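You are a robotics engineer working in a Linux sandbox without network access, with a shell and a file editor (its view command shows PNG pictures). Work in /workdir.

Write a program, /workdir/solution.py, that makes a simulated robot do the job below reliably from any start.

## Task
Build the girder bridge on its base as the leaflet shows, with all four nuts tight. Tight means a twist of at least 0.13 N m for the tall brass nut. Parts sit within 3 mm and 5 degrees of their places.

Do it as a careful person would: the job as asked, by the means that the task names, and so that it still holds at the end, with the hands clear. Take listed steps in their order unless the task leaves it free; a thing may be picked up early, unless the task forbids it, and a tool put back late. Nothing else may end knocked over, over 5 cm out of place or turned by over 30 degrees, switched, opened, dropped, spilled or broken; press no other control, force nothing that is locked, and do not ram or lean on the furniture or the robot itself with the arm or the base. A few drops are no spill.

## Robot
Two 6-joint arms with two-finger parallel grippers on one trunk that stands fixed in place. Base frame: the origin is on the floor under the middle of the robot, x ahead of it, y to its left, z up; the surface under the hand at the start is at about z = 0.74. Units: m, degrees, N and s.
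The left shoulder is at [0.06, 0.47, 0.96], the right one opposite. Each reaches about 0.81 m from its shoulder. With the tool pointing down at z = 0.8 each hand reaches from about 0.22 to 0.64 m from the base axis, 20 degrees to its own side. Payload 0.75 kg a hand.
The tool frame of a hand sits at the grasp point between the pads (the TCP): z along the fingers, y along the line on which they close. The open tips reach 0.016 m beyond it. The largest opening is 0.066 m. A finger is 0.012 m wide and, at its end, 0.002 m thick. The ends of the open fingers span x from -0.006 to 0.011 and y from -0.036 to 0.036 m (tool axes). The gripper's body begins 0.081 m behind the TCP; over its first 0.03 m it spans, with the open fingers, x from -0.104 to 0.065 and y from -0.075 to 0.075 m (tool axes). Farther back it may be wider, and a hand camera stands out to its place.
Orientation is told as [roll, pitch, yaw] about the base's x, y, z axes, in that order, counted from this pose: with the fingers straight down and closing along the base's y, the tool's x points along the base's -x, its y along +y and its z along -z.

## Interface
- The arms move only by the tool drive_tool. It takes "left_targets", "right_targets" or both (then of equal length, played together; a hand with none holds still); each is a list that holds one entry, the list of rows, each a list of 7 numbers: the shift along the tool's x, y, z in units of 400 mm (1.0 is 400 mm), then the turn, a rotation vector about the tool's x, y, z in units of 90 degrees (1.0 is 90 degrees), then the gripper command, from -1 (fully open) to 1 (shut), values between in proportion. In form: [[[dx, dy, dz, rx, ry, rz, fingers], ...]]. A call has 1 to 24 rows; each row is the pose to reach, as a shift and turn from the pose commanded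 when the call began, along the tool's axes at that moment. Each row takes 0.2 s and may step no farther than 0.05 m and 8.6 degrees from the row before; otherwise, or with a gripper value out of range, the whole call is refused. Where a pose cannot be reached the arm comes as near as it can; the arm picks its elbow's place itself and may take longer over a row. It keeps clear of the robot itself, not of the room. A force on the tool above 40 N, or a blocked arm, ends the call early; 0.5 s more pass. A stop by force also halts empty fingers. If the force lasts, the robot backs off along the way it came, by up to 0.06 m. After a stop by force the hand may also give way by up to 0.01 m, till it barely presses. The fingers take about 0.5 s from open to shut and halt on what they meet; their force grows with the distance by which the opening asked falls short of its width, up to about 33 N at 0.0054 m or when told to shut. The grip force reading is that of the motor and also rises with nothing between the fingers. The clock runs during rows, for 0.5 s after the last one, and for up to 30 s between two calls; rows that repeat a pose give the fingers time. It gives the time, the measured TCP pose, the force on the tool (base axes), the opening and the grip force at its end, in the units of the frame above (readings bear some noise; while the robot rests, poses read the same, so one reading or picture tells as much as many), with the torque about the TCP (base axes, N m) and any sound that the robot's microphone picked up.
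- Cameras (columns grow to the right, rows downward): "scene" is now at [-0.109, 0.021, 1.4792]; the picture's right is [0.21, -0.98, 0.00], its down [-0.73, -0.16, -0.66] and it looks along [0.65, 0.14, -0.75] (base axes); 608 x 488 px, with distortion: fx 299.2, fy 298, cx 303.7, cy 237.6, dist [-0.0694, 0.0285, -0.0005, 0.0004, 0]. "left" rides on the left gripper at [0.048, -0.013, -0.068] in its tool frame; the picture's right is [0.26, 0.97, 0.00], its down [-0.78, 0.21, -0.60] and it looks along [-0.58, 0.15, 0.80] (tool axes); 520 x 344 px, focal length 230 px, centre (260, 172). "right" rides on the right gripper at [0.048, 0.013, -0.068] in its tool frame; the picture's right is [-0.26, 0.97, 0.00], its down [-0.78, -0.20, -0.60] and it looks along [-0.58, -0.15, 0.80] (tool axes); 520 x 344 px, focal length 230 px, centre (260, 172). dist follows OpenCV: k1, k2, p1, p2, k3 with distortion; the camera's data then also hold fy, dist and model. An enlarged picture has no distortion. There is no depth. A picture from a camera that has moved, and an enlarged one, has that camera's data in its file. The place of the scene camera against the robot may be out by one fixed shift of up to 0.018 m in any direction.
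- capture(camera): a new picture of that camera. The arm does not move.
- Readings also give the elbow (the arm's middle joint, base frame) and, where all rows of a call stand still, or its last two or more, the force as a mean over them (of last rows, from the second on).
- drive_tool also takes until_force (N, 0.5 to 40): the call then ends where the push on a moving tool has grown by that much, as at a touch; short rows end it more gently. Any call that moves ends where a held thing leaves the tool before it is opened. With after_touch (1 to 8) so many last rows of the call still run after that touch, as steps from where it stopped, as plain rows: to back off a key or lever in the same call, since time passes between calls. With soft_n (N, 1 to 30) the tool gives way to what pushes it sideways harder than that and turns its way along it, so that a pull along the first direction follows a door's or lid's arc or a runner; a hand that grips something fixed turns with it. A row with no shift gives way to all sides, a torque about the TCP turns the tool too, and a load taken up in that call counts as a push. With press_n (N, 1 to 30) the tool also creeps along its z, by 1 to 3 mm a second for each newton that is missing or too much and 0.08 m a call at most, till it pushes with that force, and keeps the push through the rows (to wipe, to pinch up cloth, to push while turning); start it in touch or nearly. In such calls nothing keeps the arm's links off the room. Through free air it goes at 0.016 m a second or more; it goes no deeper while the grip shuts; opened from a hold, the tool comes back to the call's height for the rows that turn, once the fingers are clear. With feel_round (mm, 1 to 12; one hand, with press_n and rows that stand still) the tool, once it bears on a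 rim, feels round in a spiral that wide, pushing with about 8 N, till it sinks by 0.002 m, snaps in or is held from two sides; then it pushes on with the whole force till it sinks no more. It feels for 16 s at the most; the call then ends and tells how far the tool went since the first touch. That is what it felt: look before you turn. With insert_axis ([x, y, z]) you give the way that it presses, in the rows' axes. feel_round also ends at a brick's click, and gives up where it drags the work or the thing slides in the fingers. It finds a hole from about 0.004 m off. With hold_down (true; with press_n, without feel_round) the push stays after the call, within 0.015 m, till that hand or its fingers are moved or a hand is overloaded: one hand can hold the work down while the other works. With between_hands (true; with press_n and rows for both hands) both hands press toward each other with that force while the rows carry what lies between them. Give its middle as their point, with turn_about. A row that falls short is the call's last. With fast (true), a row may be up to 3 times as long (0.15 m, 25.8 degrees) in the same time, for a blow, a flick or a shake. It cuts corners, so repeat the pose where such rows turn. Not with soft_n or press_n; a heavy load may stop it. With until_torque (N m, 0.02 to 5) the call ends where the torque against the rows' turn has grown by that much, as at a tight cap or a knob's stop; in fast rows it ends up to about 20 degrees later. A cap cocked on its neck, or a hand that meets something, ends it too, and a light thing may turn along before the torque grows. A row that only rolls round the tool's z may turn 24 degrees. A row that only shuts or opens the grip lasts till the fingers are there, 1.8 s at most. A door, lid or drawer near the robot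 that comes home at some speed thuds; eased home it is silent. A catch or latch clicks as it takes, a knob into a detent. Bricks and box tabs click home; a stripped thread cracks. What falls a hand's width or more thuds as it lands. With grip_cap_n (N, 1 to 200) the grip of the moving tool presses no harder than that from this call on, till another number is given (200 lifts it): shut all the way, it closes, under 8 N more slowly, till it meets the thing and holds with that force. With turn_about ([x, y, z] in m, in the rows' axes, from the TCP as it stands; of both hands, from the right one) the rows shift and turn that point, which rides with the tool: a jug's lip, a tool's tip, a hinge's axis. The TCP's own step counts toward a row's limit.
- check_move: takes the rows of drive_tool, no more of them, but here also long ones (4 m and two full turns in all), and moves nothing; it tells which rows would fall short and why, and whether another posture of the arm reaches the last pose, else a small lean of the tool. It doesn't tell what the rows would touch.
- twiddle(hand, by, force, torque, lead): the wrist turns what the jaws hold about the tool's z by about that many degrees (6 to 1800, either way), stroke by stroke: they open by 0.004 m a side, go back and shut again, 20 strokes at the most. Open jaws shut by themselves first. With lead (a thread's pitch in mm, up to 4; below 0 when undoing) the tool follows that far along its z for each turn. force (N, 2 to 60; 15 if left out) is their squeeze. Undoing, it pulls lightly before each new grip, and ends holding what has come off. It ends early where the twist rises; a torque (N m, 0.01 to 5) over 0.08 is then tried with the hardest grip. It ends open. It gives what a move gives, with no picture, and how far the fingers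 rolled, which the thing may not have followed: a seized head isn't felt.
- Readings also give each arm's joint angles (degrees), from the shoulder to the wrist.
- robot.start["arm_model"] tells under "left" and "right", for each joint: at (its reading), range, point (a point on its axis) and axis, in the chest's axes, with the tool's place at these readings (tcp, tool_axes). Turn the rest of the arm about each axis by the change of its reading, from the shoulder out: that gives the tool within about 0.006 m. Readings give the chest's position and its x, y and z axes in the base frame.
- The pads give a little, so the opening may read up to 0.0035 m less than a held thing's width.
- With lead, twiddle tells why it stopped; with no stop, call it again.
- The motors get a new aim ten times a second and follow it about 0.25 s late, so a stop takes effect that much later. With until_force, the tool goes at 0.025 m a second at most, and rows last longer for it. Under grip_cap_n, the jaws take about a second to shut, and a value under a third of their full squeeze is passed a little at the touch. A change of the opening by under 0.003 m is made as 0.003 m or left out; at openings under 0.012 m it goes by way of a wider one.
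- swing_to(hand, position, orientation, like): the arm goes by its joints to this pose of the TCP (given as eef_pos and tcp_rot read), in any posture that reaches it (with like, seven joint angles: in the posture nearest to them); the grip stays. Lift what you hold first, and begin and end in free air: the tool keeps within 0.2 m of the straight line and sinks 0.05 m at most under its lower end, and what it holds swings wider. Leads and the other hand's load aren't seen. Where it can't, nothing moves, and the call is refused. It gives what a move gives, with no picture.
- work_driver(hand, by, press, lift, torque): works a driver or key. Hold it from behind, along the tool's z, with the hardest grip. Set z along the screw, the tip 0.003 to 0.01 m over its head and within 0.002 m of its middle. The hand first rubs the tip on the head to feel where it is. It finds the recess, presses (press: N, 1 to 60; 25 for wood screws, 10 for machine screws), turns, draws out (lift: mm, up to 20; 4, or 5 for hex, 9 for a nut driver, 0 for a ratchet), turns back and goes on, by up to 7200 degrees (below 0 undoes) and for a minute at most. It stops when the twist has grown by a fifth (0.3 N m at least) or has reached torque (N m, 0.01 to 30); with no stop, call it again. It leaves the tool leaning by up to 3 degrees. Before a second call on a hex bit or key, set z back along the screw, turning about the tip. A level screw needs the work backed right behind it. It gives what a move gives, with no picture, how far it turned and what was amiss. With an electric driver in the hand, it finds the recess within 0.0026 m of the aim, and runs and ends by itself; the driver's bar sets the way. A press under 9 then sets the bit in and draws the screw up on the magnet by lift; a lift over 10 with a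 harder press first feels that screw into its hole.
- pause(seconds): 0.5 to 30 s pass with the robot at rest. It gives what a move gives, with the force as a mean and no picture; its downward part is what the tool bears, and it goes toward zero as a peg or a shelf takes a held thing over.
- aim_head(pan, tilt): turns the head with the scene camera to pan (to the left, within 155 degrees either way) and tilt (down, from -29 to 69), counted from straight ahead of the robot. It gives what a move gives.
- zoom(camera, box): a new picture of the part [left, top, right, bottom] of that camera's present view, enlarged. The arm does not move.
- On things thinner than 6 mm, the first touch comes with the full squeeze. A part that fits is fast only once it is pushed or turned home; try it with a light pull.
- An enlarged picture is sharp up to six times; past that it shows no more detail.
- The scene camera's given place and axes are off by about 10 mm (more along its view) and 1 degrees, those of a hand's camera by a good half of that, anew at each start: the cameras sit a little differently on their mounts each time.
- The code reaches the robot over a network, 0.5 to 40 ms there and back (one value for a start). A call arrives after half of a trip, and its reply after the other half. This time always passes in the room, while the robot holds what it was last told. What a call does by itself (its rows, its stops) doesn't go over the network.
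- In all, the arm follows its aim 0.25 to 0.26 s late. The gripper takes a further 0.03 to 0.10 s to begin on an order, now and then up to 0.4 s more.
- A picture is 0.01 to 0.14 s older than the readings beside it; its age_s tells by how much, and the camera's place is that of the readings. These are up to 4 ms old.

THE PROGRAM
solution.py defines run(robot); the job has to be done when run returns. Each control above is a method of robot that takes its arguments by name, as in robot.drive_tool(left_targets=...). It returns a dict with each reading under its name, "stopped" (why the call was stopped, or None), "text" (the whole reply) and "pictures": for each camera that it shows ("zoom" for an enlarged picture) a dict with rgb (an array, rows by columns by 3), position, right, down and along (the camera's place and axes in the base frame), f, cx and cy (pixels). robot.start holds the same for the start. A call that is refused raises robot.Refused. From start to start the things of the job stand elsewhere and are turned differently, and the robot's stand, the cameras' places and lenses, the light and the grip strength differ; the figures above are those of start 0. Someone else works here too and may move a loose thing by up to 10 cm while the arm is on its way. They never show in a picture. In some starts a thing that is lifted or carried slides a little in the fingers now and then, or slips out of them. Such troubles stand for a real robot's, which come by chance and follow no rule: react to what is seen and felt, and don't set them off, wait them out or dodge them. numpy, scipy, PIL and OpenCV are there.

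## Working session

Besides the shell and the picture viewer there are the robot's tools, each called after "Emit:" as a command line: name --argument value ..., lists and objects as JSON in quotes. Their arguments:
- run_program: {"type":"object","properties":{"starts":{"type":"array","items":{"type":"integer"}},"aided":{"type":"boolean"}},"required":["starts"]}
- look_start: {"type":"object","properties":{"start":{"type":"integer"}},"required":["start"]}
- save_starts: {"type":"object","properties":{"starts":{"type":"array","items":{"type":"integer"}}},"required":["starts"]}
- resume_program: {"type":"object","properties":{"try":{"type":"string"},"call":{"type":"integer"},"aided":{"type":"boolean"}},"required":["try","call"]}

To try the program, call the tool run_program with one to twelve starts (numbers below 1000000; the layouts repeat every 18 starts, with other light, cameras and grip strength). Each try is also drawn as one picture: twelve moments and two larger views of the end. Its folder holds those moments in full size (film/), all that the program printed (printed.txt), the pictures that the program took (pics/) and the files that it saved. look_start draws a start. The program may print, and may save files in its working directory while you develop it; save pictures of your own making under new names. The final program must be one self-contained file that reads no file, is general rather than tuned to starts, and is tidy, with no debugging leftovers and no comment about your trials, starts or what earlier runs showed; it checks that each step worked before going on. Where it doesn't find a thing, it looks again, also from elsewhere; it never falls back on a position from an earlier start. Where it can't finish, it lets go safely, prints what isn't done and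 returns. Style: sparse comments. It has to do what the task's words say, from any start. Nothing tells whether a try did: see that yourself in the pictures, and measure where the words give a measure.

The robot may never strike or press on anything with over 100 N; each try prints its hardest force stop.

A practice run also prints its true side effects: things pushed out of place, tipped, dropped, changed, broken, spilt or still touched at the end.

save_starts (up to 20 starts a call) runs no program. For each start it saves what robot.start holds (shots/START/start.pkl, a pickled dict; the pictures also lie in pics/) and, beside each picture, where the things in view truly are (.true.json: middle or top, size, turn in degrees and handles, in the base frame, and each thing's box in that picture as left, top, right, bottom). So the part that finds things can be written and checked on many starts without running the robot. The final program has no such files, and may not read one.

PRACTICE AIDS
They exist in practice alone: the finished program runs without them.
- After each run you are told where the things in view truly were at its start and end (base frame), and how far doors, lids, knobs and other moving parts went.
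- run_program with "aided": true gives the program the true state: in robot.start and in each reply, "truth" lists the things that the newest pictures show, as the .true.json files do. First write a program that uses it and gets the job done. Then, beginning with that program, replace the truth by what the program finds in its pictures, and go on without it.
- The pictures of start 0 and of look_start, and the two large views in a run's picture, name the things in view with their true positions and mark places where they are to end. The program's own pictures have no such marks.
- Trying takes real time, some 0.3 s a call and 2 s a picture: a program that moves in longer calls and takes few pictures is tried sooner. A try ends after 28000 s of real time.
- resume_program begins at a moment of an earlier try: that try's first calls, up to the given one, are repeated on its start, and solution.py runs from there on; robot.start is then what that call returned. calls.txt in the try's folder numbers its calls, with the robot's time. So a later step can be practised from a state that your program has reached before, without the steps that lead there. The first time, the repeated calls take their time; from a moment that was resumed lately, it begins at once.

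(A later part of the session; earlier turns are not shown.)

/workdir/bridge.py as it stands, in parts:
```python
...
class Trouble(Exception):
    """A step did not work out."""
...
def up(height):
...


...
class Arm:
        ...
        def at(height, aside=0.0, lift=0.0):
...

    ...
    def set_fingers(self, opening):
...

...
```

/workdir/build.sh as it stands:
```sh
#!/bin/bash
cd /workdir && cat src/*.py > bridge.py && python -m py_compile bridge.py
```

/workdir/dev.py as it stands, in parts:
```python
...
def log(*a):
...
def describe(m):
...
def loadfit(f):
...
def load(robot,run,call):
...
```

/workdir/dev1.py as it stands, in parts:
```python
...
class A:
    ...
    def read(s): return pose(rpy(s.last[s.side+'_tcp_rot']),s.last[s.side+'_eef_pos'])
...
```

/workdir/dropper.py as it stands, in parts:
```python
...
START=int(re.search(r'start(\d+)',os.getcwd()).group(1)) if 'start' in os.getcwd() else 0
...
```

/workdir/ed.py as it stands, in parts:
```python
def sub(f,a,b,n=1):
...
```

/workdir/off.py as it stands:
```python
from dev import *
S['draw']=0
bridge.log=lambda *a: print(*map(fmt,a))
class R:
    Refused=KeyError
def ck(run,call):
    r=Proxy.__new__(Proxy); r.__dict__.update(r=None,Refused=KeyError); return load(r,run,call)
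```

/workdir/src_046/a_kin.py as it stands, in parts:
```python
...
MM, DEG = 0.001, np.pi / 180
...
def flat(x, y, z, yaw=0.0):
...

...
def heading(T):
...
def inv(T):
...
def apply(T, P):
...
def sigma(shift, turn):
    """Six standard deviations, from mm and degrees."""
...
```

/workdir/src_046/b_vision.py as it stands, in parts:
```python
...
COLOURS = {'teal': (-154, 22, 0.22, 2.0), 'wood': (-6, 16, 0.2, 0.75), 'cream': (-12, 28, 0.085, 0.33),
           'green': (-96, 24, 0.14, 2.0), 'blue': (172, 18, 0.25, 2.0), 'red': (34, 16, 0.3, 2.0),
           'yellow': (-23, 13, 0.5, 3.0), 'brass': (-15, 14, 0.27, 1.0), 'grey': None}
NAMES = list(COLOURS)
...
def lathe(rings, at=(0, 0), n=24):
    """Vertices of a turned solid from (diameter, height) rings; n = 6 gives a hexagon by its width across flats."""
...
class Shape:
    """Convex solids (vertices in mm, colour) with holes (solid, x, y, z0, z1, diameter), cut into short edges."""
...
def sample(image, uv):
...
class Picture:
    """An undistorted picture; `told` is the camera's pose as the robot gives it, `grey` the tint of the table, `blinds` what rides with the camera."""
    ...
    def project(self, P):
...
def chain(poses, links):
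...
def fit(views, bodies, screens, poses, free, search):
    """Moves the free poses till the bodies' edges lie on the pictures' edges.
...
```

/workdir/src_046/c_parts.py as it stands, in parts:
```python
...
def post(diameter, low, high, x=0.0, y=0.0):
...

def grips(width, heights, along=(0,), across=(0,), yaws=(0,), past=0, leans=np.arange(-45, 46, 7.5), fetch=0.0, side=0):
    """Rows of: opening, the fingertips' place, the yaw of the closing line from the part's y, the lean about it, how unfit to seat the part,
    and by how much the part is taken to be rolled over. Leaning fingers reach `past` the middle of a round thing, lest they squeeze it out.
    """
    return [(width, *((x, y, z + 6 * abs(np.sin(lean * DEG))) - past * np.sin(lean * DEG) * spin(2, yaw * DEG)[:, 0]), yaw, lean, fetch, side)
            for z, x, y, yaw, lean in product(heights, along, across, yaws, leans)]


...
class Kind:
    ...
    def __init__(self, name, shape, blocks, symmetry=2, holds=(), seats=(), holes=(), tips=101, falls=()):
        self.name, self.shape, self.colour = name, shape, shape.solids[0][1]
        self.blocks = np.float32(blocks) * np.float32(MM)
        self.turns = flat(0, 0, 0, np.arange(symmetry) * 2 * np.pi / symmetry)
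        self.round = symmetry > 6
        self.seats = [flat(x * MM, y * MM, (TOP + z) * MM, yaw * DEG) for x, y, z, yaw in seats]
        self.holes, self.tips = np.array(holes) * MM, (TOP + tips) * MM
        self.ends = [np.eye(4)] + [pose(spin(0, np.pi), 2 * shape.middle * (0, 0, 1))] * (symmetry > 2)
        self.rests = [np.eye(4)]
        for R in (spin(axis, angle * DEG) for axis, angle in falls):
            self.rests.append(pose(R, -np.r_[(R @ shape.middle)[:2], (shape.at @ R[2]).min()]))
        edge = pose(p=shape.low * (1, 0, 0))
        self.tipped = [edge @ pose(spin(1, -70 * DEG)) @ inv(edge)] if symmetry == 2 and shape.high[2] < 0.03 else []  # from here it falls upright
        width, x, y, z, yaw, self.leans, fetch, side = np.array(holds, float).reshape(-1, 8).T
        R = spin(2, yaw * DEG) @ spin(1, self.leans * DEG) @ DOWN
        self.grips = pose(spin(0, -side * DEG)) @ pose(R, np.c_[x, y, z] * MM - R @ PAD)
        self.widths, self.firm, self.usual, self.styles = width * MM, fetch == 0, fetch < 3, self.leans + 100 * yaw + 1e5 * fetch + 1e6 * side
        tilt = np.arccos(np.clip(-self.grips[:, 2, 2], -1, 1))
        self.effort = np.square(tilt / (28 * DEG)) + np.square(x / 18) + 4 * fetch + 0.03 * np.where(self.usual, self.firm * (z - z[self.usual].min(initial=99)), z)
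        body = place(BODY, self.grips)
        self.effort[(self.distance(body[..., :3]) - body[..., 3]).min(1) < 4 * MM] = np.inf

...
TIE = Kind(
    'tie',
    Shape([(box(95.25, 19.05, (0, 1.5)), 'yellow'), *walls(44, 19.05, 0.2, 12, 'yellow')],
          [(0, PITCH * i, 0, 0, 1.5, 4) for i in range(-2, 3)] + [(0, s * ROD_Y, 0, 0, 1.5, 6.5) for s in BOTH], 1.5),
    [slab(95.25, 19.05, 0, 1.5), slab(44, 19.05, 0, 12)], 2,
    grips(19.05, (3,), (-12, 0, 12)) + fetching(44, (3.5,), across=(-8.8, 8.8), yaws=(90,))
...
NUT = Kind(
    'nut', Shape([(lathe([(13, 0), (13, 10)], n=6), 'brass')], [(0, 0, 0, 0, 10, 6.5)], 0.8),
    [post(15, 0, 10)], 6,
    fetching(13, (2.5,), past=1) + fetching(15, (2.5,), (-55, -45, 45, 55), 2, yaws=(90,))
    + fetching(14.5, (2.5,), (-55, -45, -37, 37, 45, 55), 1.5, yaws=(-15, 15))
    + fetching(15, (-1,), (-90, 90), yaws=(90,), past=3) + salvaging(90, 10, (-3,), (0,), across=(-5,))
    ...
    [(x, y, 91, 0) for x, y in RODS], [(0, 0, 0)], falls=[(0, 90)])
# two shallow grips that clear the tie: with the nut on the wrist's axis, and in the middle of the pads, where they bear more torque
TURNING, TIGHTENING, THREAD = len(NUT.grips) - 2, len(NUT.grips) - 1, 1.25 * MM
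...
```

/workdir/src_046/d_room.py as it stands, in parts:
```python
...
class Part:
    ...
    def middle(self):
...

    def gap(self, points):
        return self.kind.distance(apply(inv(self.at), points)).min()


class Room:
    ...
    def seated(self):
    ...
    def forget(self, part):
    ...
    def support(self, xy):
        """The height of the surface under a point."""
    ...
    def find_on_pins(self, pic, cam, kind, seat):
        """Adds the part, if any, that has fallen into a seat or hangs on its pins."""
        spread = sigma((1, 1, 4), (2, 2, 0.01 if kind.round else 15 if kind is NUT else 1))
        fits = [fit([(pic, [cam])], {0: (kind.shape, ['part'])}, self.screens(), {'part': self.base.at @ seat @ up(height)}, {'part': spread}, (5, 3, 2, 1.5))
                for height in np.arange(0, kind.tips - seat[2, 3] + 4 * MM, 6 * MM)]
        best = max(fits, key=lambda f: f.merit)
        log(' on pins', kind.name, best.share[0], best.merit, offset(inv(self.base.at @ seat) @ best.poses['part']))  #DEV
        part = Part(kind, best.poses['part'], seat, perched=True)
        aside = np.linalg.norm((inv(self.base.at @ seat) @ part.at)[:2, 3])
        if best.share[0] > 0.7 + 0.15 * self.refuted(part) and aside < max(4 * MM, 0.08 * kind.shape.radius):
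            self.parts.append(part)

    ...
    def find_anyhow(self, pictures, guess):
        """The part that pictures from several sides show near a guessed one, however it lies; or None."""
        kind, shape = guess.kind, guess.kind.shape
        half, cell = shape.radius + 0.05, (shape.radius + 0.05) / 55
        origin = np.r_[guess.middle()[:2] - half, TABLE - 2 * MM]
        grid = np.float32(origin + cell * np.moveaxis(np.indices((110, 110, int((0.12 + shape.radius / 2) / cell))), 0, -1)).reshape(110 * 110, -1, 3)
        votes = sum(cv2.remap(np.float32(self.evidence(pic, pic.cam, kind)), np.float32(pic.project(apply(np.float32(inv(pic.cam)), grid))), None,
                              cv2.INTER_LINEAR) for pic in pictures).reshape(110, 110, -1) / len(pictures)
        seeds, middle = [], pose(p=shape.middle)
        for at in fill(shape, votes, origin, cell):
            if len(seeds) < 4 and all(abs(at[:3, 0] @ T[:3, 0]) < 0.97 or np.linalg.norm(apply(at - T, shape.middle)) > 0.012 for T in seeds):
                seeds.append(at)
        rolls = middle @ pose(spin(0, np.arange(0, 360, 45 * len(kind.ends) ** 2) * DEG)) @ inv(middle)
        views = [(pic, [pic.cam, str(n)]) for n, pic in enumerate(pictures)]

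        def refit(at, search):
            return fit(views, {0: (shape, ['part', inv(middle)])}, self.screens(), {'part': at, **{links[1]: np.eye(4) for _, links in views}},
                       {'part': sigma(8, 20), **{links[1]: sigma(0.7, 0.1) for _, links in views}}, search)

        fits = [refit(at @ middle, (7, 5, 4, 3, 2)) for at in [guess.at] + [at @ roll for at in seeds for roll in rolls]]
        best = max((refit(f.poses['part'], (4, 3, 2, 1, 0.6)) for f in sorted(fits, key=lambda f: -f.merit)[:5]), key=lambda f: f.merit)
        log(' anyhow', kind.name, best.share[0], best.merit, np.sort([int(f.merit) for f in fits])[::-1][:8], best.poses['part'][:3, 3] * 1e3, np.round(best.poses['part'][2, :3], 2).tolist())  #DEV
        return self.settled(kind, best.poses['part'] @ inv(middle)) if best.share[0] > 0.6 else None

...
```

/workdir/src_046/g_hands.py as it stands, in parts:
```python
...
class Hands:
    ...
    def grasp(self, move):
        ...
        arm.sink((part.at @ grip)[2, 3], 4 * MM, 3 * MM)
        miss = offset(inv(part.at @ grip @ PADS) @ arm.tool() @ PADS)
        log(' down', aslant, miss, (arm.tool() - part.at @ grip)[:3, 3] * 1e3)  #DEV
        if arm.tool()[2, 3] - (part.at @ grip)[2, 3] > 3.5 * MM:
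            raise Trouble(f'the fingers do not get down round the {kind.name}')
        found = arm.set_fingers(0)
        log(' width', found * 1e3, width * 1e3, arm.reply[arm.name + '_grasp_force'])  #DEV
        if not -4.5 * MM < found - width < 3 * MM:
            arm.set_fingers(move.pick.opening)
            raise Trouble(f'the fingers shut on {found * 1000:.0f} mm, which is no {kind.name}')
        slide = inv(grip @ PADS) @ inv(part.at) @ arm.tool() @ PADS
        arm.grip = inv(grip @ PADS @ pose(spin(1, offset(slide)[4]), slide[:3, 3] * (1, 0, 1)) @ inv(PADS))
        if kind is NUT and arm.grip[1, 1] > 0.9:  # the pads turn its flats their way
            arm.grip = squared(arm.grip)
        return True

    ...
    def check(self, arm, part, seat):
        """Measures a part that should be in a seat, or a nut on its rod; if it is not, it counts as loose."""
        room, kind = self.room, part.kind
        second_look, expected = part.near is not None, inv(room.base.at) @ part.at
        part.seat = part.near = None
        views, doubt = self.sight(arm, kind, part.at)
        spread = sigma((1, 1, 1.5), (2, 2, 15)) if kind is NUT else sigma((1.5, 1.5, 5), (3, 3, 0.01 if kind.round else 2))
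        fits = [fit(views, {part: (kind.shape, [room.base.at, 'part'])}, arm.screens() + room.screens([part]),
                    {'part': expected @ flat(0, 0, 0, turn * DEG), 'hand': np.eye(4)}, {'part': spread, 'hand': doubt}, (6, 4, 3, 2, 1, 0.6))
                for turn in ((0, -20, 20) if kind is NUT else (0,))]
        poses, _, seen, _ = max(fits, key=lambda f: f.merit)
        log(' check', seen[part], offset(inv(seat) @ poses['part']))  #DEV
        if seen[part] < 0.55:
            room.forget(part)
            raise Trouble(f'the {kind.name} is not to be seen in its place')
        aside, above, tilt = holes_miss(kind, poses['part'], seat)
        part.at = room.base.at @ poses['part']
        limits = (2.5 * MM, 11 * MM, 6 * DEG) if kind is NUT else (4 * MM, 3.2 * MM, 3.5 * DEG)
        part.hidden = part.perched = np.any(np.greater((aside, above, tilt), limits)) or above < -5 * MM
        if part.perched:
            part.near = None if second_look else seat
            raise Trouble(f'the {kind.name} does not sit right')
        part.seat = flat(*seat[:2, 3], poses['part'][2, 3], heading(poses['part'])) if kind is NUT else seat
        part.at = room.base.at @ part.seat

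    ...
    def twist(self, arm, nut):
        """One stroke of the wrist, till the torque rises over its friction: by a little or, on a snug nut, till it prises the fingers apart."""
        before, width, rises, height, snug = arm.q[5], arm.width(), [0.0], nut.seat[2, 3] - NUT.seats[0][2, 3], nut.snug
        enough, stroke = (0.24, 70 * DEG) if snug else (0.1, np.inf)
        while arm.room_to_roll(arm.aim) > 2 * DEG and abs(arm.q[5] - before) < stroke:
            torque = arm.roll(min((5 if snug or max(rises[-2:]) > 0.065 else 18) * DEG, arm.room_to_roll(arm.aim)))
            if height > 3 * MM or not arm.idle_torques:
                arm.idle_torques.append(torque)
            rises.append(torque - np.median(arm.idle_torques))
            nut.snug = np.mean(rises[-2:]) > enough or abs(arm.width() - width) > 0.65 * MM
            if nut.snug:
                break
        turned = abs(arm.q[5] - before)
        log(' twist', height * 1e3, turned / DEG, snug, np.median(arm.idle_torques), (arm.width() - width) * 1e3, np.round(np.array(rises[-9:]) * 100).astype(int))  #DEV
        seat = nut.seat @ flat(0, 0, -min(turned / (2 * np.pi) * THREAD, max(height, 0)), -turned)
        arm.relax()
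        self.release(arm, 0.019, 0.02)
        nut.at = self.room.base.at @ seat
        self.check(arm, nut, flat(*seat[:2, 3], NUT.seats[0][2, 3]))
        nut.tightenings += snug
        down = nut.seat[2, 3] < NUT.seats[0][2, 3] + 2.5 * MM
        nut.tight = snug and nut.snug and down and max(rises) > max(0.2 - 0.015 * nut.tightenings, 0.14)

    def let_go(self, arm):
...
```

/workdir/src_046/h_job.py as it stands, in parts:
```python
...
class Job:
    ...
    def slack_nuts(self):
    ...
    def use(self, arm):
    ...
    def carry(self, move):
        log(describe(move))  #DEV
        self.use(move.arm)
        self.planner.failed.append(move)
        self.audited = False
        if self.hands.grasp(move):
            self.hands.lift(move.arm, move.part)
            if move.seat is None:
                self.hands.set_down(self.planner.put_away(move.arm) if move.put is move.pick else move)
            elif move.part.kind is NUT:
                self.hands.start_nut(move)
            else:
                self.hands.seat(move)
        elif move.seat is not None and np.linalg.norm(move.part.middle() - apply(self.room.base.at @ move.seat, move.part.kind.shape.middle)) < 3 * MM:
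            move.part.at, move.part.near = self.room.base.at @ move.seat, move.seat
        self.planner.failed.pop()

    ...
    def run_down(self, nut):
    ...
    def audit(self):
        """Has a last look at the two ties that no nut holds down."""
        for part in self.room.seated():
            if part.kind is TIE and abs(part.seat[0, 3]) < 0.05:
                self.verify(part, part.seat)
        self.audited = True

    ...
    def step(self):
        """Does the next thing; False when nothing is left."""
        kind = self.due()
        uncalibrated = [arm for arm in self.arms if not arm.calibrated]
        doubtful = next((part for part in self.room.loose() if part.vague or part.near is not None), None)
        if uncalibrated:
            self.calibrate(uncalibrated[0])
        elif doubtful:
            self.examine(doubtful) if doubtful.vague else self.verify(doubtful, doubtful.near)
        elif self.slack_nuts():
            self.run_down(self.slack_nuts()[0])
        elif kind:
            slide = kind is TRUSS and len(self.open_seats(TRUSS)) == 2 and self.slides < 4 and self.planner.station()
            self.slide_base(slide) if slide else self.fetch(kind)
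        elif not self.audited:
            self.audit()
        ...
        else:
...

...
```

View /workdir/v/pv.png

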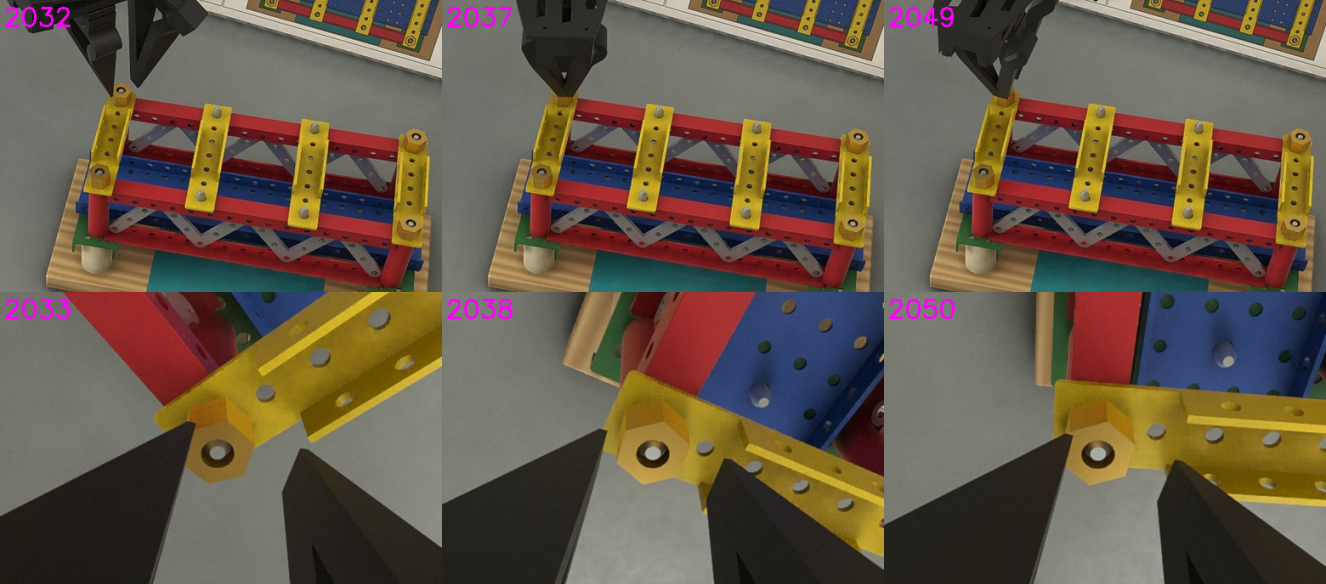

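```bash
cd /workdir && sed -n 125,235p src/b_vision.py
```

```text
        for c in np.unique(colour):
            like[colour == c] = sample(self.likeness(c), grid[colour == c])
        g, before, after = slope[:, 3:-3], slope[:, 2:-4], slope[:, 4:-2]
        inner, outer = np.maximum(like[:, 2:-6], like[:, 1:-7]), np.minimum(like[:, 6:-2], like[:, 7:-1])
        strength = g / (g + 0.12 * rgb[:, 4:-4].mean(2) + 2)
        score = strength * inner * np.where((outline & (colour != GREY))[:, None], 1 - 0.8 * outer, 0.5)
        score *= (g >= before) & (g > after) & (strength > 0.2)
        best = np.argsort(-score, 1)[:, :3]
        g, before, after, score = (np.take_along_axis(v, best, 1) for v in (g, before, after, score))
        return best - reach + np.clip((after - before) / (2 * (2 * g - before - after) + 1e-6), -0.5, 0.5), score


def stitch(tiles):
    """One picture from enlargements of the same view."""
    f = tiles[0]['f']
    spans = np.array([(np.array([(0, 0), t['rgb'].shape[1::-1]]) - [t['cx'], t['cy']]) * f / t['f'] for t in tiles])
    low = spans[:, 0].min(0)
    size = tuple(np.ceil(spans[:, 1].max(0) - low).astype(int))
    total = np.zeros(size[::-1] + (4,), np.float32)
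    for tile, span in zip(tiles, spans):
        k = f / tile['f']
        weight = np.outer(*[np.minimum(np.arange(n) + 1, n - np.arange(n)).clip(0, 20) for n in tile['rgb'].shape[:2]])[..., None]
        total += cv2.warpAffine(np.float32(np.dstack([tile['rgb'] * weight, weight])), np.c_[k * np.eye(2), span[0] - low + (k - 1) / 2], size)
    return dict(tiles[0], rgb=total[..., :3] / np.maximum(total[..., 3:], 1e-6), cx=-low[0], cy=-low[1])


def chain(poses, links):
    T = np.eye(4)
    for link in links:
        T = T @ (poses[link] if isinstance(link, str) else link)
    return T


def visible(pic, cam, shape, T, screens, holes=True, spacing=5.0):
    """Edge samples of a shape that the camera should see: index, pixel, outward normal, whether on the outline."""
    M = inv(cam) @ T
    eye = inv(M)[:3, 3]
    v = eye - shape.at
    far = np.linalg.norm(v, axis=1)
    a, b = (shape.n1 * v).sum(1) / far, (shape.n2 * v).sum(1) / far
    outline = (a * b < 0) & ((a > 0) | (-a * b >= shape.depth * (1 - a * a)))
    i = np.flatnonzero(outline | (shape.crease & (a > 0.15) & (b > 0.15)) if holes else outline & (shape.depth == 0))
    P = apply(M, shape.at[i])
    uv = pic.project(P)
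    t = pic.project(P + 0.01 * shape.along[i] @ M[:3, :3].T) - uv
    keep = (P[:, 2] > 0.02) & np.all((uv > 4) & (uv < pic.size - 5), 1) & (shape.lot[i] * spacing < 100 * np.linalg.norm(t, axis=1))
    i, P, uv, t = i[keep], P[keep], uv[keep], t[keep]
    hidden = shape.hides(shape.at[i], eye, -0.1 * MM)
    hidden[np.arange(len(i)), shape.owner[i]] = False
    keep = ~hidden.any(1)
    X = apply(T, shape.at[i])
    sight = X - cam[:3, 3]
    sight /= np.linalg.norm(sight, axis=1, keepdims=True)
    for other, To, margin in screens:
        if To is not T:
            c = apply(To, other.middle) - cam[:3, 3]
            k = np.flatnonzero(keep & (c @ c - (sight @ c) ** 2 < (other.radius + 0.01) ** 2))
            if len(k):
                back = inv(To)
                keep[k] = ~other.hides(apply(back, X[k]), apply(back, cam[:3, 3]), margin).any(1)
    i, P, uv, t = i[keep], P[keep], uv[keep], t[keep]
    normal = t[:, ::-1] * [1, -1] / np.linalg.norm(t, axis=1, keepdims=True)
    out = pic.project(P + 1e-4 * (shape.n1[i] + shape.n2[i]) @ M[:3, :3].T) - uv
    return i, uv, normal * np.where((out * normal).sum(1) < 0, -1, 1)[:, None], outline[i]


Fit = namedtuple('Fit', 'poses spread share merit')


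def fit(views, bodies, screens, poses, free, search):
    """Moves the free poses till the bodies' edges lie on the pictures' edges.

    A chain is a list of poses and of names in `poses`. views: (picture, chain); bodies: {name: (shape, chain)};
    screens: (shape, chain, margin), which only hide; free: {name: its prior's sigmas or covariance}; search: radii (mm), coarse to fine.
    Gives the poses, their covariances, the share of the outline that was found for each body and for all (None), and the net count of edges found.
    """
    start, poses = poses, dict(poses)
    slot = {name: slice(6 * k, 6 * k + 6) for k, name in enumerate(free)}
    free = {name: spread if spread.ndim == 2 else np.diag(spread ** 2) for name, spread in free.items()}
    prior = np.linalg.inv(block_diag(*free.values()))
    for radius in search:
        placed = {name: chain(poses, links) for name, (_, links) in bodies.items()}
        blinds = [(shape, chain(poses, links), margin) for shape, links, margin in screens]
        blinds += [(bodies[name][0], T, -0.1 * MM) for name, T in placed.items()]
        blocks = []
        for pic, mount in views:
            cam = chain(poses, mount)
            own = [(shape, cam @ T, margin) for shape, T, margin in pic.blinds]
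            for n, (name, (shape, links)) in enumerate(bodies.items()):
                i, uv, normal, outline = visible(pic, cam, shape, placed[name], blinds + own, radius < 3.5)
                if len(i) < 3:
                    continue
                X = apply(placed[name], shape.at[i])
                P = apply(inv(cam), X)
                reach = int(np.clip(pic.f * radius * MM / np.median(P[:, 2]), 3, 60))
                found, score = pic.edges(uv, normal, shape.colour[i], outline, reach)
                pull = np.c_[normal, -(normal * P[:, :2]).sum(1) / P[:, 2]] * (pic.f / P[:, 2:]) @ cam[:3, :3].T
                J = np.zeros((len(i), len(prior)))
                for sign, path in ((1, links), (-1, mount)):
                    for k, link in enumerate(path):
                        if isinstance(link, str) and link in slot:
                            W = chain(poses, path[:k + 1])
                            J[:, slot[link]] += sign * np.c_[pull @ W[:3, :3], np.cross(X - W[:3, 3], pull) @ W[:3, :3]]
                coloured = outline & (shape.colour[i] != GREY) & (shape.depth[i] < 1)
                telling = coloured if coloured.sum() > 12 else outline
                glare = sample(pic.rgb, (uv - 3 * normal)[None])[0].min(1) > pic.glare
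                blocks.append((J, found, score, np.full(len(i), reach), np.full(len(i), 1 / (1 + len(i) / 60)), np.where(telling, n, -1), glare))
        if not blocks:
            return Fit(poses, free, dict.fromkeys([None, *bodies], 0.0), 0.0)
        J, found, score, reach, share, owner, glare = (np.concatenate(v) for v in zip(*blocks))
        drift = np.concatenate([offset(inv(start[name]) @ poses[name]) for name in free])
```

```bash
cd /workdir && cat > t51.py <<'E'
from off import *
import glob,re
rows=[]
for f in sorted(glob.glob('runs/045_*/log.txt')):
    L=open(f).read().split('\n'); run=f.split('/')[1]
    for i,l in enumerate(L):
        if ' twist' in l and ' check' in L[i+2]: rows.append((float(L[i+2].split()[4]),run,int(L[i+2].split()[2][1:-1])))
rows.sort()
for sh,run,n in rows[:8]+rows[100:380:70]:
    out=[]
    for most in (1.0,1.2,1.5):
        COLOURS['brass']=(-15,14,0.27,most)
        fs=[bridge.fit(*loadfit(f'runs/{run}/o/{k}.pkl')) for k in (n-2,n-1,n)]; b=max(fs,key=lambda f:f.merit)
        out.append(f"{b.share[None]:.2f}/{b.merit:.0f} z{(b.poses['part'][2,3]-NUT.seats[0][2,3])*1e3:.1f} y{heading(b.poses['part'])/DEG%60:.0f}")
    a=loadfit(f'runs/{run}/o/{n}.pkl'); pic,links=a[0][1]; cam=chain(b.poses,links); T=chain(b.poses,list(a[1].values())[0][1])
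    uv=pic.project(apply(inv(cam)@T,np.array([[5.2,0,10],[0,5.2,10],[-5.2,0,10]])*MM))[None]
    print(sh,run,n,out,sample(pic.hue,uv)[0],np.round(sample(pic.sat,uv)[0]*100))
E
python t51.py; python - <<'E'
from off import *
from PIL import Image
P_=lambda k:dict(json.load(open(f'runs/046_start65/pics/{k}.json')),rgb=np.array(Image.open(f'runs/046_start65/pics/{k}.png').convert('RGB')))
g=Picture(P_('2051_left')).grey; pic=Picture(P_('2050_zoom'),g)
for n,(u,v) in dict(top=(252,218),top2=(282,190),side=(240,140),side2=(275,142),tie=(330,130),tie2=(225,120)).items(): print(n,pic.hue[v,u].round(),pic.sat[v,u].round(2))
E
```

```text
0.58 045_start61 649 ['0.58/52 z0.5 y52', '0.90/85 z0.5 y52', '0.98/100 z0.5 y52'] [-16.3 -16.1 -15.3] [61. 62. 63.]
0.59 045_start58 509 ['0.59/60 z0.6 y54', '0.78/86 z0.6 y54', '0.99/114 z0.6 y54'] [-15.3 -16.2 -14.7] [63. 64. 65.]
0.59 045_start68 477 ['0.59/59 z0.7 y50', '0.87/86 z0.7 y50', '0.97/102 z0.8 y50'] [-16.2 -16.4 -16. ] [62. 64. 65.]
0.6 045_start59 413 ['0.60/74 z1.2 y1', '0.75/92 z1.2 y1', '0.88/114 z1.3 y1'] [-16.  -16.7 -15.3] [65. 67. 67.]
0.6 045_start62 411 ['0.60/73 z1.1 y4', '0.73/90 z1.1 y4', '0.77/94 z1.1 y4'] [-17.1 -16.3 -17.3] [66. 65. 65.]
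0.62 045_start58 356 ['0.62/72 z0.9 y5', '0.91/107 z0.9 y5', '0.95/113 z0.9 y5'] [-15.2 -15.2 -15.4] [65. 65. 67.]
0.62 045_start68 381 ['0.62/71 z1.3 y55', '0.81/92 z1.4 y55', '0.95/111 z1.4 y55'] [-16.5 -16.7 -15.6] [66. 66. 67.]
0.64 045_start58 411 ['0.64/76 z1.3 y47', '0.81/94 z1.4 y47', '0.96/116 z1.4 y47'] [-16.1 -17.  -15.5] [64. 67. 66.]
0.79 045_start59 428 ['0.79/74 z0.3 y57', '0.94/90 z0.3 y57', '0.96/96 z0.3 y57'] [-15.8 -16.7 -16.1] [63. 62. 64.]
0.84 045_start58 416 ['0.84/77 z0.5 y46', '1.00/92 z0.4 y46', '1.00/95 z0.4 y47'] [-16.4 -16.7 -15.2] [67. 66. 67.]
0.89 045_start67 522 ['0.89/80 z0.2 y0', '0.91/92 z0.2 y60', '0.93/88 z0.2 y0'] [-16.  -16.1 -15.3] [67. 67. 66.]
0.95 045_start60 424 ['0.95/120 z3.8 y24', '1.00/128 z3.8 y24', '1.00/128 z3.8 y24'] [-16.1 -16.1 -16. ] [64. 64. 66.]
top -16.0 0.62
top2 -17.0 0.62
side -19.0 1.31
side2 -21.0 1.51
tie -23.0 0.98
tie2 -24.0 1.3
```

```bash
cd /workdir && cat > t52.py <<'E'
from off import *
import glob,re
res={1.0:[],1.3:[],1.5:[]}
for f in sorted(glob.glob('runs/045_*/log.txt')):
    L=open(f).read().split('\n'); run=f.split('/')[1]; kind=None
    for i,l in enumerate(L):
        if 'MOVE' in l: kind=l.split('MOVE')[1].split()[0]
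        if ' check' in l and kind=='tie':
            n=int(l.split()[2][1:-1])
            for most in res:
                COLOURS['brass']=(-15,14,0.27,most)
                views,bodies,screens,poses,free,search=loadfit(f'runs/{run}/o/{n}.pkl'); base=list(bodies.values())[0][1][0]
                if abs(poses['part'][0,3])<0.05: continue
                for seat in NUT.seats:
                    if abs(seat[0,3]-poses['part'][0,3])<0.01:
                        fs=[bridge.fit(views,{0:(NUT.shape,[base,'part'])},screens+[(TIE.shape,[base@poses['part']],0.5*MM)],dict(poses,part=seat@flat(0,0,0,t*DEG)),dict(free,part=sigma((1,1,1.5),(2,2,15))),search) for t in (0,-20,20)]
                        res[most].append(max(fs,key=lambda f:f.merit).share[0])
for m,v in res.items(): print(m,len(v),np.sort(np.array(v)*100)[::-1][:12],np.median(v))
E
python t52.py
```

```text
1.0 44 [76.9 71.4 70.4 68.  66.7 66.7 65.  64.6 61.5 60.  60.  58.8] 0.47916666666666663
1.3 44 [76.9 69.2 66.9 66.7 66.7 65.  63.6 63.3 63.2 62.5 62.  61.2] 0.5038071065989848
1.5 44 [75.  71.4 70.4 69.2 66.9 66.9 66.7 65.  62.  62.  58.8 58.6] 0.4821200510855683
```

```bash
cd /workdir && grep -h "on pins nut" runs/*/log.txt | cut -d']' -f2- | sort -k4 -n -r | head -20; grep "found nut" runs/04[3-5]*/log.txt | cut -c1-120 | head -20; grep -A8 "found nut" runs/045_start61/log.txt | cut -c1-170 | head -30
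```

```text
  on pins nut 0.62 11.50 [ 1.3 -0.4  4.8 -1.9  2.6 17.6]
  on pins nut 0.62 10.50 [ 1.4 -0.2  4.1 -1.8  1.5 18.9]
  on pins nut 0.33 8.00 [ 0.6 -0.9 -4.4  1.2 -1.2  9. ]
  on pins nut 0.33 7.00 [ 0.5 -0.8 -4.4  1.  -1.4 10.9]
runs/043_start46/log.txt:[460 566s o207]  found nut 1.70 [635.2 -95.2 740. ] 1.00
runs/044_start46/log.txt:[254 310s o48]  found nut 1.70 [635.4 -95.2 740. ] 1.00
runs/044_start51/log.txt:[368 461s o88]  found nut 1.61 [ 654.8 -356.2  746.5] 0.00
runs/044_start51/log.txt:[393 492s o126]  found nut 1.53 [ 655.  -356.2  746.5] 0.00
runs/044_start51/log.txt:[527 636s o163]  found nut 1.55 [ 619.9 -276.5  740. ] 1.00
runs/044_start57/log.txt:[417 503s o95]  found nut 1.67 [ 654.5 -199.7  746.5] 0.00
runs/045_start61/log.txt:[407 536s o147]  found nut 1.32 [ 675.  -152.3  740. ] 1.00
runs/045_start61/log.txt:[428 565s o185]  found nut 1.32 [ 673.5 -148.1  746.5] 0.00
runs/045_start61/log.txt:[493 645s o208]  found nut 1.36 [ 675.2 -152.4  740. ] 1.00
runs/045_start75/log.txt:[1249 1553s o316]  found nut 1.26 [ 670.8 -224.8  740. ] 1.00
runs/045_start75/log.txt:[1582 1991s o397]  found nut 1.54 [ 648.8 -457.4  740. ] 1.00
[407 536s o147]  found nut 1.32 [ 675.  -152.3  740. ] 1.00
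[407 536s o147]   seated girder 0.50 30.50
[407 536s o147]   seated girder 0.54 43.00
[407 536s o147] survey [571.2 -62.7] -89.62 missing [0, 0, 0, 0, 0, 0]
[407 536s o147] CHECKPOINT  cpu 28.43
[419 559s o185]  anyhow deck 0.95 1459.50 [1472  793  776  769  763  737  651  602] [579.6 -65.5 806.8] [0.0, -0.29, 0.96]
[428 565s o185]   unmoved nut 0.58 [ 0. -0.  0.]
[428 565s o185]   unmoved nut 0.00 [0. 0. 0.]
[428 565s o185]  found nut 1.32 [ 673.5 -148.1  746.5] 0.00
[428 565s o185] survey [571.2 -62.7] -89.62 missing [0, 0, 0, 0, 0, 0]
[428 565s o185] CHECKPOINT  cpu 34.71
[438 582s o199]  anyhow nut 0.74 75.00 [101 100  97  96  96  90  83  68] [ 675.6 -152.8  745.5] [0.99, 0.02, 0.13]
[447 586s o199]   unmoved nut 0.00 [0. 0. 0.]
[447 586s o199] survey [571.2 -62.7] -89.63 missing [0, 0, 0, 0, 0, 0]
[447 586s o199] CHECKPOINT  cpu 38.51
[447 586s o199] MOVE deck r lean -48 pad [-55.   0.   7.] c 29.2=2.3+2.3 drop 0 [577.9 -65.5]->[577.9 -65.5 801.1] 
[451 596s o200] locate deck 0.94 [0.1 0.5 0.1 0.  0.  0.1]
--
[493 645s o208]  found nut 1.36 [ 675.2 -152.4  740. ] 1.00
[493 645s o208] survey [571.2 -63.2] -89.69 missing [0, 0, 0, 0, 0, 0]
[493 645s o208] CHECKPOINT  cpu 43.80
[503 660s o222]  anyhow nut 0.98 207.00 [208 208 207 206 206  97  93  80] [ 674.9 -152.9  745.1] [0.0, -0.0, -1.0]
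[512 664s o222]   unmoved nut 0.83 [ 0.1 -0.1 -0. ]
[512 664s o222] survey [571.2 -63.2] -89.69 missing [0, 0, 0, 0, 0, 0]
[512 664s o222] CHECKPOINT  cpu 47.61
[512 664s o222] MOVE deck l lean 0 pad [0.  0.  2.5] c 3.4=0.1+0.1 drop 0 [516.6 138.2]->[445. 100. 740.] 
[515 673s o223] locate deck 0.97 [-0.4  0.1  0.1  0.   0.  -0.2]
```

```bash
cd /workdir && cat runs/045_*/log.txt | grep -A2 "twist.*True" | grep " check" | tr -d '[]' | awk '{print $8}' | sort -n | tail -8 | tr '\n' ' '; python - <<'E'
from ed import *
F,J,H,C,V,D='src/f_plan.py','src/h_job.py','src/g_hands.py','src/c_parts.py','src/b_vision.py','src/d_room.py'
sub(V,"'brass': (-15, 14, 0.27, 1.0), 'grey'","'brass': (-15, 14, 0.27, 1.0), 'gold': (-15, 14, 0.27, 1.5), 'grey'")
sub(C,"        self.name, self.shape, self.colour = name, shape, shape.solids[0][1]\n","        self.name, self.shape, self.seated_shape, self.colour = name, shape, shape, shape.solids[0][1]\n")
sub(C,"""    'nut', Shape([(lathe([(13, 0), (13, 10)], n=6), 'brass')], [(0, 0, 0, 0, 10, 6.5)], 0.8),
    [post(15, 0, 10)], 6,
""","""    'nut', hexagon('brass'), [post(15, 0, 10)], 6,
""")
sub(C,"def grips(width,","""def hexagon(colour):
    return Shape([(lathe([(13, 0), (13, 10)], n=6), colour)], [(0, 0, 0, 0, 10, 6.5)], 0.8)


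def grips(width,""")
sub(C,"# two shallow grips that clear","NUT.seated_shape = hexagon('gold')  # its sides mirror the yellow tie\n# two shallow grips that clear")
sub(H,"fits = [fit(views, {part: (kind.shape, [room.base.at, 'part'])}","fits = [fit(views, {part: (kind.seated_shape, [room.base.at, 'part'])}")
sub(D,"fits = [fit([(pic, [cam])], {0: (kind.shape, ['part'])}, self.screens(), {'part': self.base.at @ seat @ up(height)}, {'part': spread}, (5, 3, 2, 1.5))\n                for",
      "fits = [fit([(pic, [cam])], {0: (kind.seated_shape, ['part'])}, self.screens(), {'part': self.base.at @ seat @ up(height)},\n                    {'part': spread}, (5, 3, 2, 1.5)) for")
sub(D,"""    def gap(self, points):
        return self.kind""","""    def clearance(self):
        \"\"\"How far a nut on its rod has still to go down.\"\"\"
        return self.seat[2, 3] - self.kind.seats[0][2, 3]

    def gap(self, points):
        return self.kind""")
sub(H,"[0.0], nut.seat[2, 3] - NUT.seats[0][2, 3], nut.snug","[0.0], nut.clearance(), nut.snug")
sub(H,"""        nut.tightenings += snug
        down = nut.seat[2, 3] < NUT.seats[0][2, 3] + 2.5 * MM
        nut.tight = snug and nut.snug and down and max(rises) > max(0.2 - 0.015 * nut.tightenings, 0.14)
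""","""        nut.tightenings = min(nut.tightenings + snug, 4)  # a reading that comes again and again needs less margin
        nut.tight = snug and nut.snug and max(rises) > 0.2 - 0.015 * nut.tightenings and nut.clearance() < (1.2 + 0.3 * nut.tightenings) * MM
""")
sub(H,"""            arm.set_fingers(move.pick.opening)
            raise""","""            arm.set_fingers(move.pick.opening)
            if kind is NUT and part.seat is not None and found < 7 * MM:
                part.seat = None
                self.room.forget(part)
            raise""")
sub(J,"""        elif self.slack_nuts():
            self.run_down(self.slack_nuts()[0])
        elif kind:
""","""        elif slack:
            self.run_down(slack[0])
        elif kind:
""")
sub(J,"""        if uncalibrated:
""","""        # every nut gets a few turns before any is run down, so that no tie can tip off its other rod
        slack = [nut for nut in self.slack_nuts() if kind is None or nut.clearance() > 5 * MM]
        if uncalibrated:
""")
sub(J,"""        \"\"\"Has a last look at the two ties that no nut holds down.\"\"\"
        for part in self.room.seated():
            if part.kind is TIE and abs(part.seat[0, 3]) < 0.05:
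""","""        \"\"\"Has a last look at the ties, which the work on the nuts may have shifted.\"\"\"
        for part in self.room.seated():
            if part.kind is TIE:
""")
sub(J,"""        log(describe(move))  #DEV
        self.use(move.arm)
""","""        log(describe(move))  #DEV
        if move.part.kind is TIE and any(move.part.gap(nut.at[None, :3, 3]) < 6 * MM and move.part.at[2, 2] > 0.9 for nut in self.room.seated() if nut.kind is NUT):
            raise Trouble('a tie is out of place under a nut')
        self.use(move.arm)
""")
sub(D,"""        fits = [refit(at @ middle, (7, 5, 4, 3, 2)) for at in [guess.at] + [at @ roll for at in seeds for roll in rolls]]
""","""        upright = flat(*guess.middle()[:2], self.support(guess.middle()), np.array([0, 20, 40] * (kind is NUT)) * DEG)
        fits = [refit(at @ middle, (7, 5, 4, 3, 2)) for at in [guess.at, *upright] + [at @ roll for at in seeds for roll in rolls]]
""")
E
./build.sh; python -c "
from bridge import *
print(flat(1,2,3,np.array([])*DEG).shape)"; cat dropper.py drop.py quick.py
```

```text
0.8 0.8 0.9 0.9 0.9 0.9 1.2 1.4 (0, 4, 4)
import sys; sys.path.insert(0,'/workdir')
from dev import *
import re
START=int(re.search(r'start(\d+)',os.getcwd()).group(1)) if 'start' in os.getcwd() else 0
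rng=np.random.default_rng(START); D=dict(armed=False,plan={},count={})
_approach,_drive=Hands.approach,Arm.drive
def approach(s,move):
    n=move.part.kind.name; key=(n,sum(p.kind.name==n for p in s.room.seated()))
    D['armed']=D['plan'].pop(key,False)
    return _approach(s,move)
def drive(s,rows,opening=None):
    if D['armed'] and s.held and len(rows)>3:
        D['armed']=False; k=max(1,int(len(rows)*rng.uniform(0.3,0.8))); _drive(s,rows[:k],opening)
        log('DROP',s.held.kind.name,s.held.middle()*1e3)
        g=1-2*min(s.width()+0.008,OPEN)/OPEN
        return s.note(s.robot.drive_tool(**{s.name+'_targets':[[[0]*6+[g]]*3+[[0]*6+[1]]*3]}))
    return _drive(s,rows,opening)
Hands.approach,Arm.drive=approach,drive
def until(kind):
    step=Job.step
    Job.step=lambda s: False if s.room.base and not s.open_seats(kind) else step(s)
def play(robot):
    try: bridge.run(Proxy(robot))
    except Exception:
        log(traceback.format_exc()); print(traceback.format_exc()[-200:])
def resume(robot,run,call):
    try:
        job=load(Proxy(robot),run,call); wake(job); job.build(); job.finish()
    except Exception:
        log(traceback.format_exc()); print(traceback.format_exc()[-200:])
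import sys; sys.path.insert(0,'/workdir')
from dropper import *
D['plan']={('truss',START%2):1,(('deck',0),('pier',3),('girder',1))[START%3]:1}
until(TRUSS)
run=play
import sys; sys.path.insert(0,'/workdir')
from dev import *
Job.run_down=lambda s,nut: setattr(nut,'tight',True)
def run(robot):
    try: bridge.run(Proxy(robot))
    except Exception:
        log(traceback.format_exc()); print(traceback.format_exc()[-200:])
    import resource; log('END cpu',time.process_time()-S['t0'],'MB',resource.getrusage(0).ru_maxrss/1e3)
```

```bash
cd /workdir && python - <<'E'
from ed import *
sub('src/h_job.py',"any(move.part.gap(nut.at[None, :3, 3]) < 6 * MM and move.part.at[2, 2] > 0.9 for nut in self.room.seated() if nut.kind is NUT)","any(move.part.gap(part.at[None, :3, 3]) < 6 * MM for part in self.room.seated() if part.kind is NUT)")
E
./build.sh; cat > drop.py <<'E'
import sys; sys.path.insert(0,'/workdir')
from dropper import *
D['plan']={('nut',START%4):1} if START%3 else {('tie',START%4):1}
run=play
E
sed -i 's/uniform(0.3,0.8)/uniform(0.15,0.75)/' dropper.py; cp drop.py solution.py
```

```text
(no output)
```

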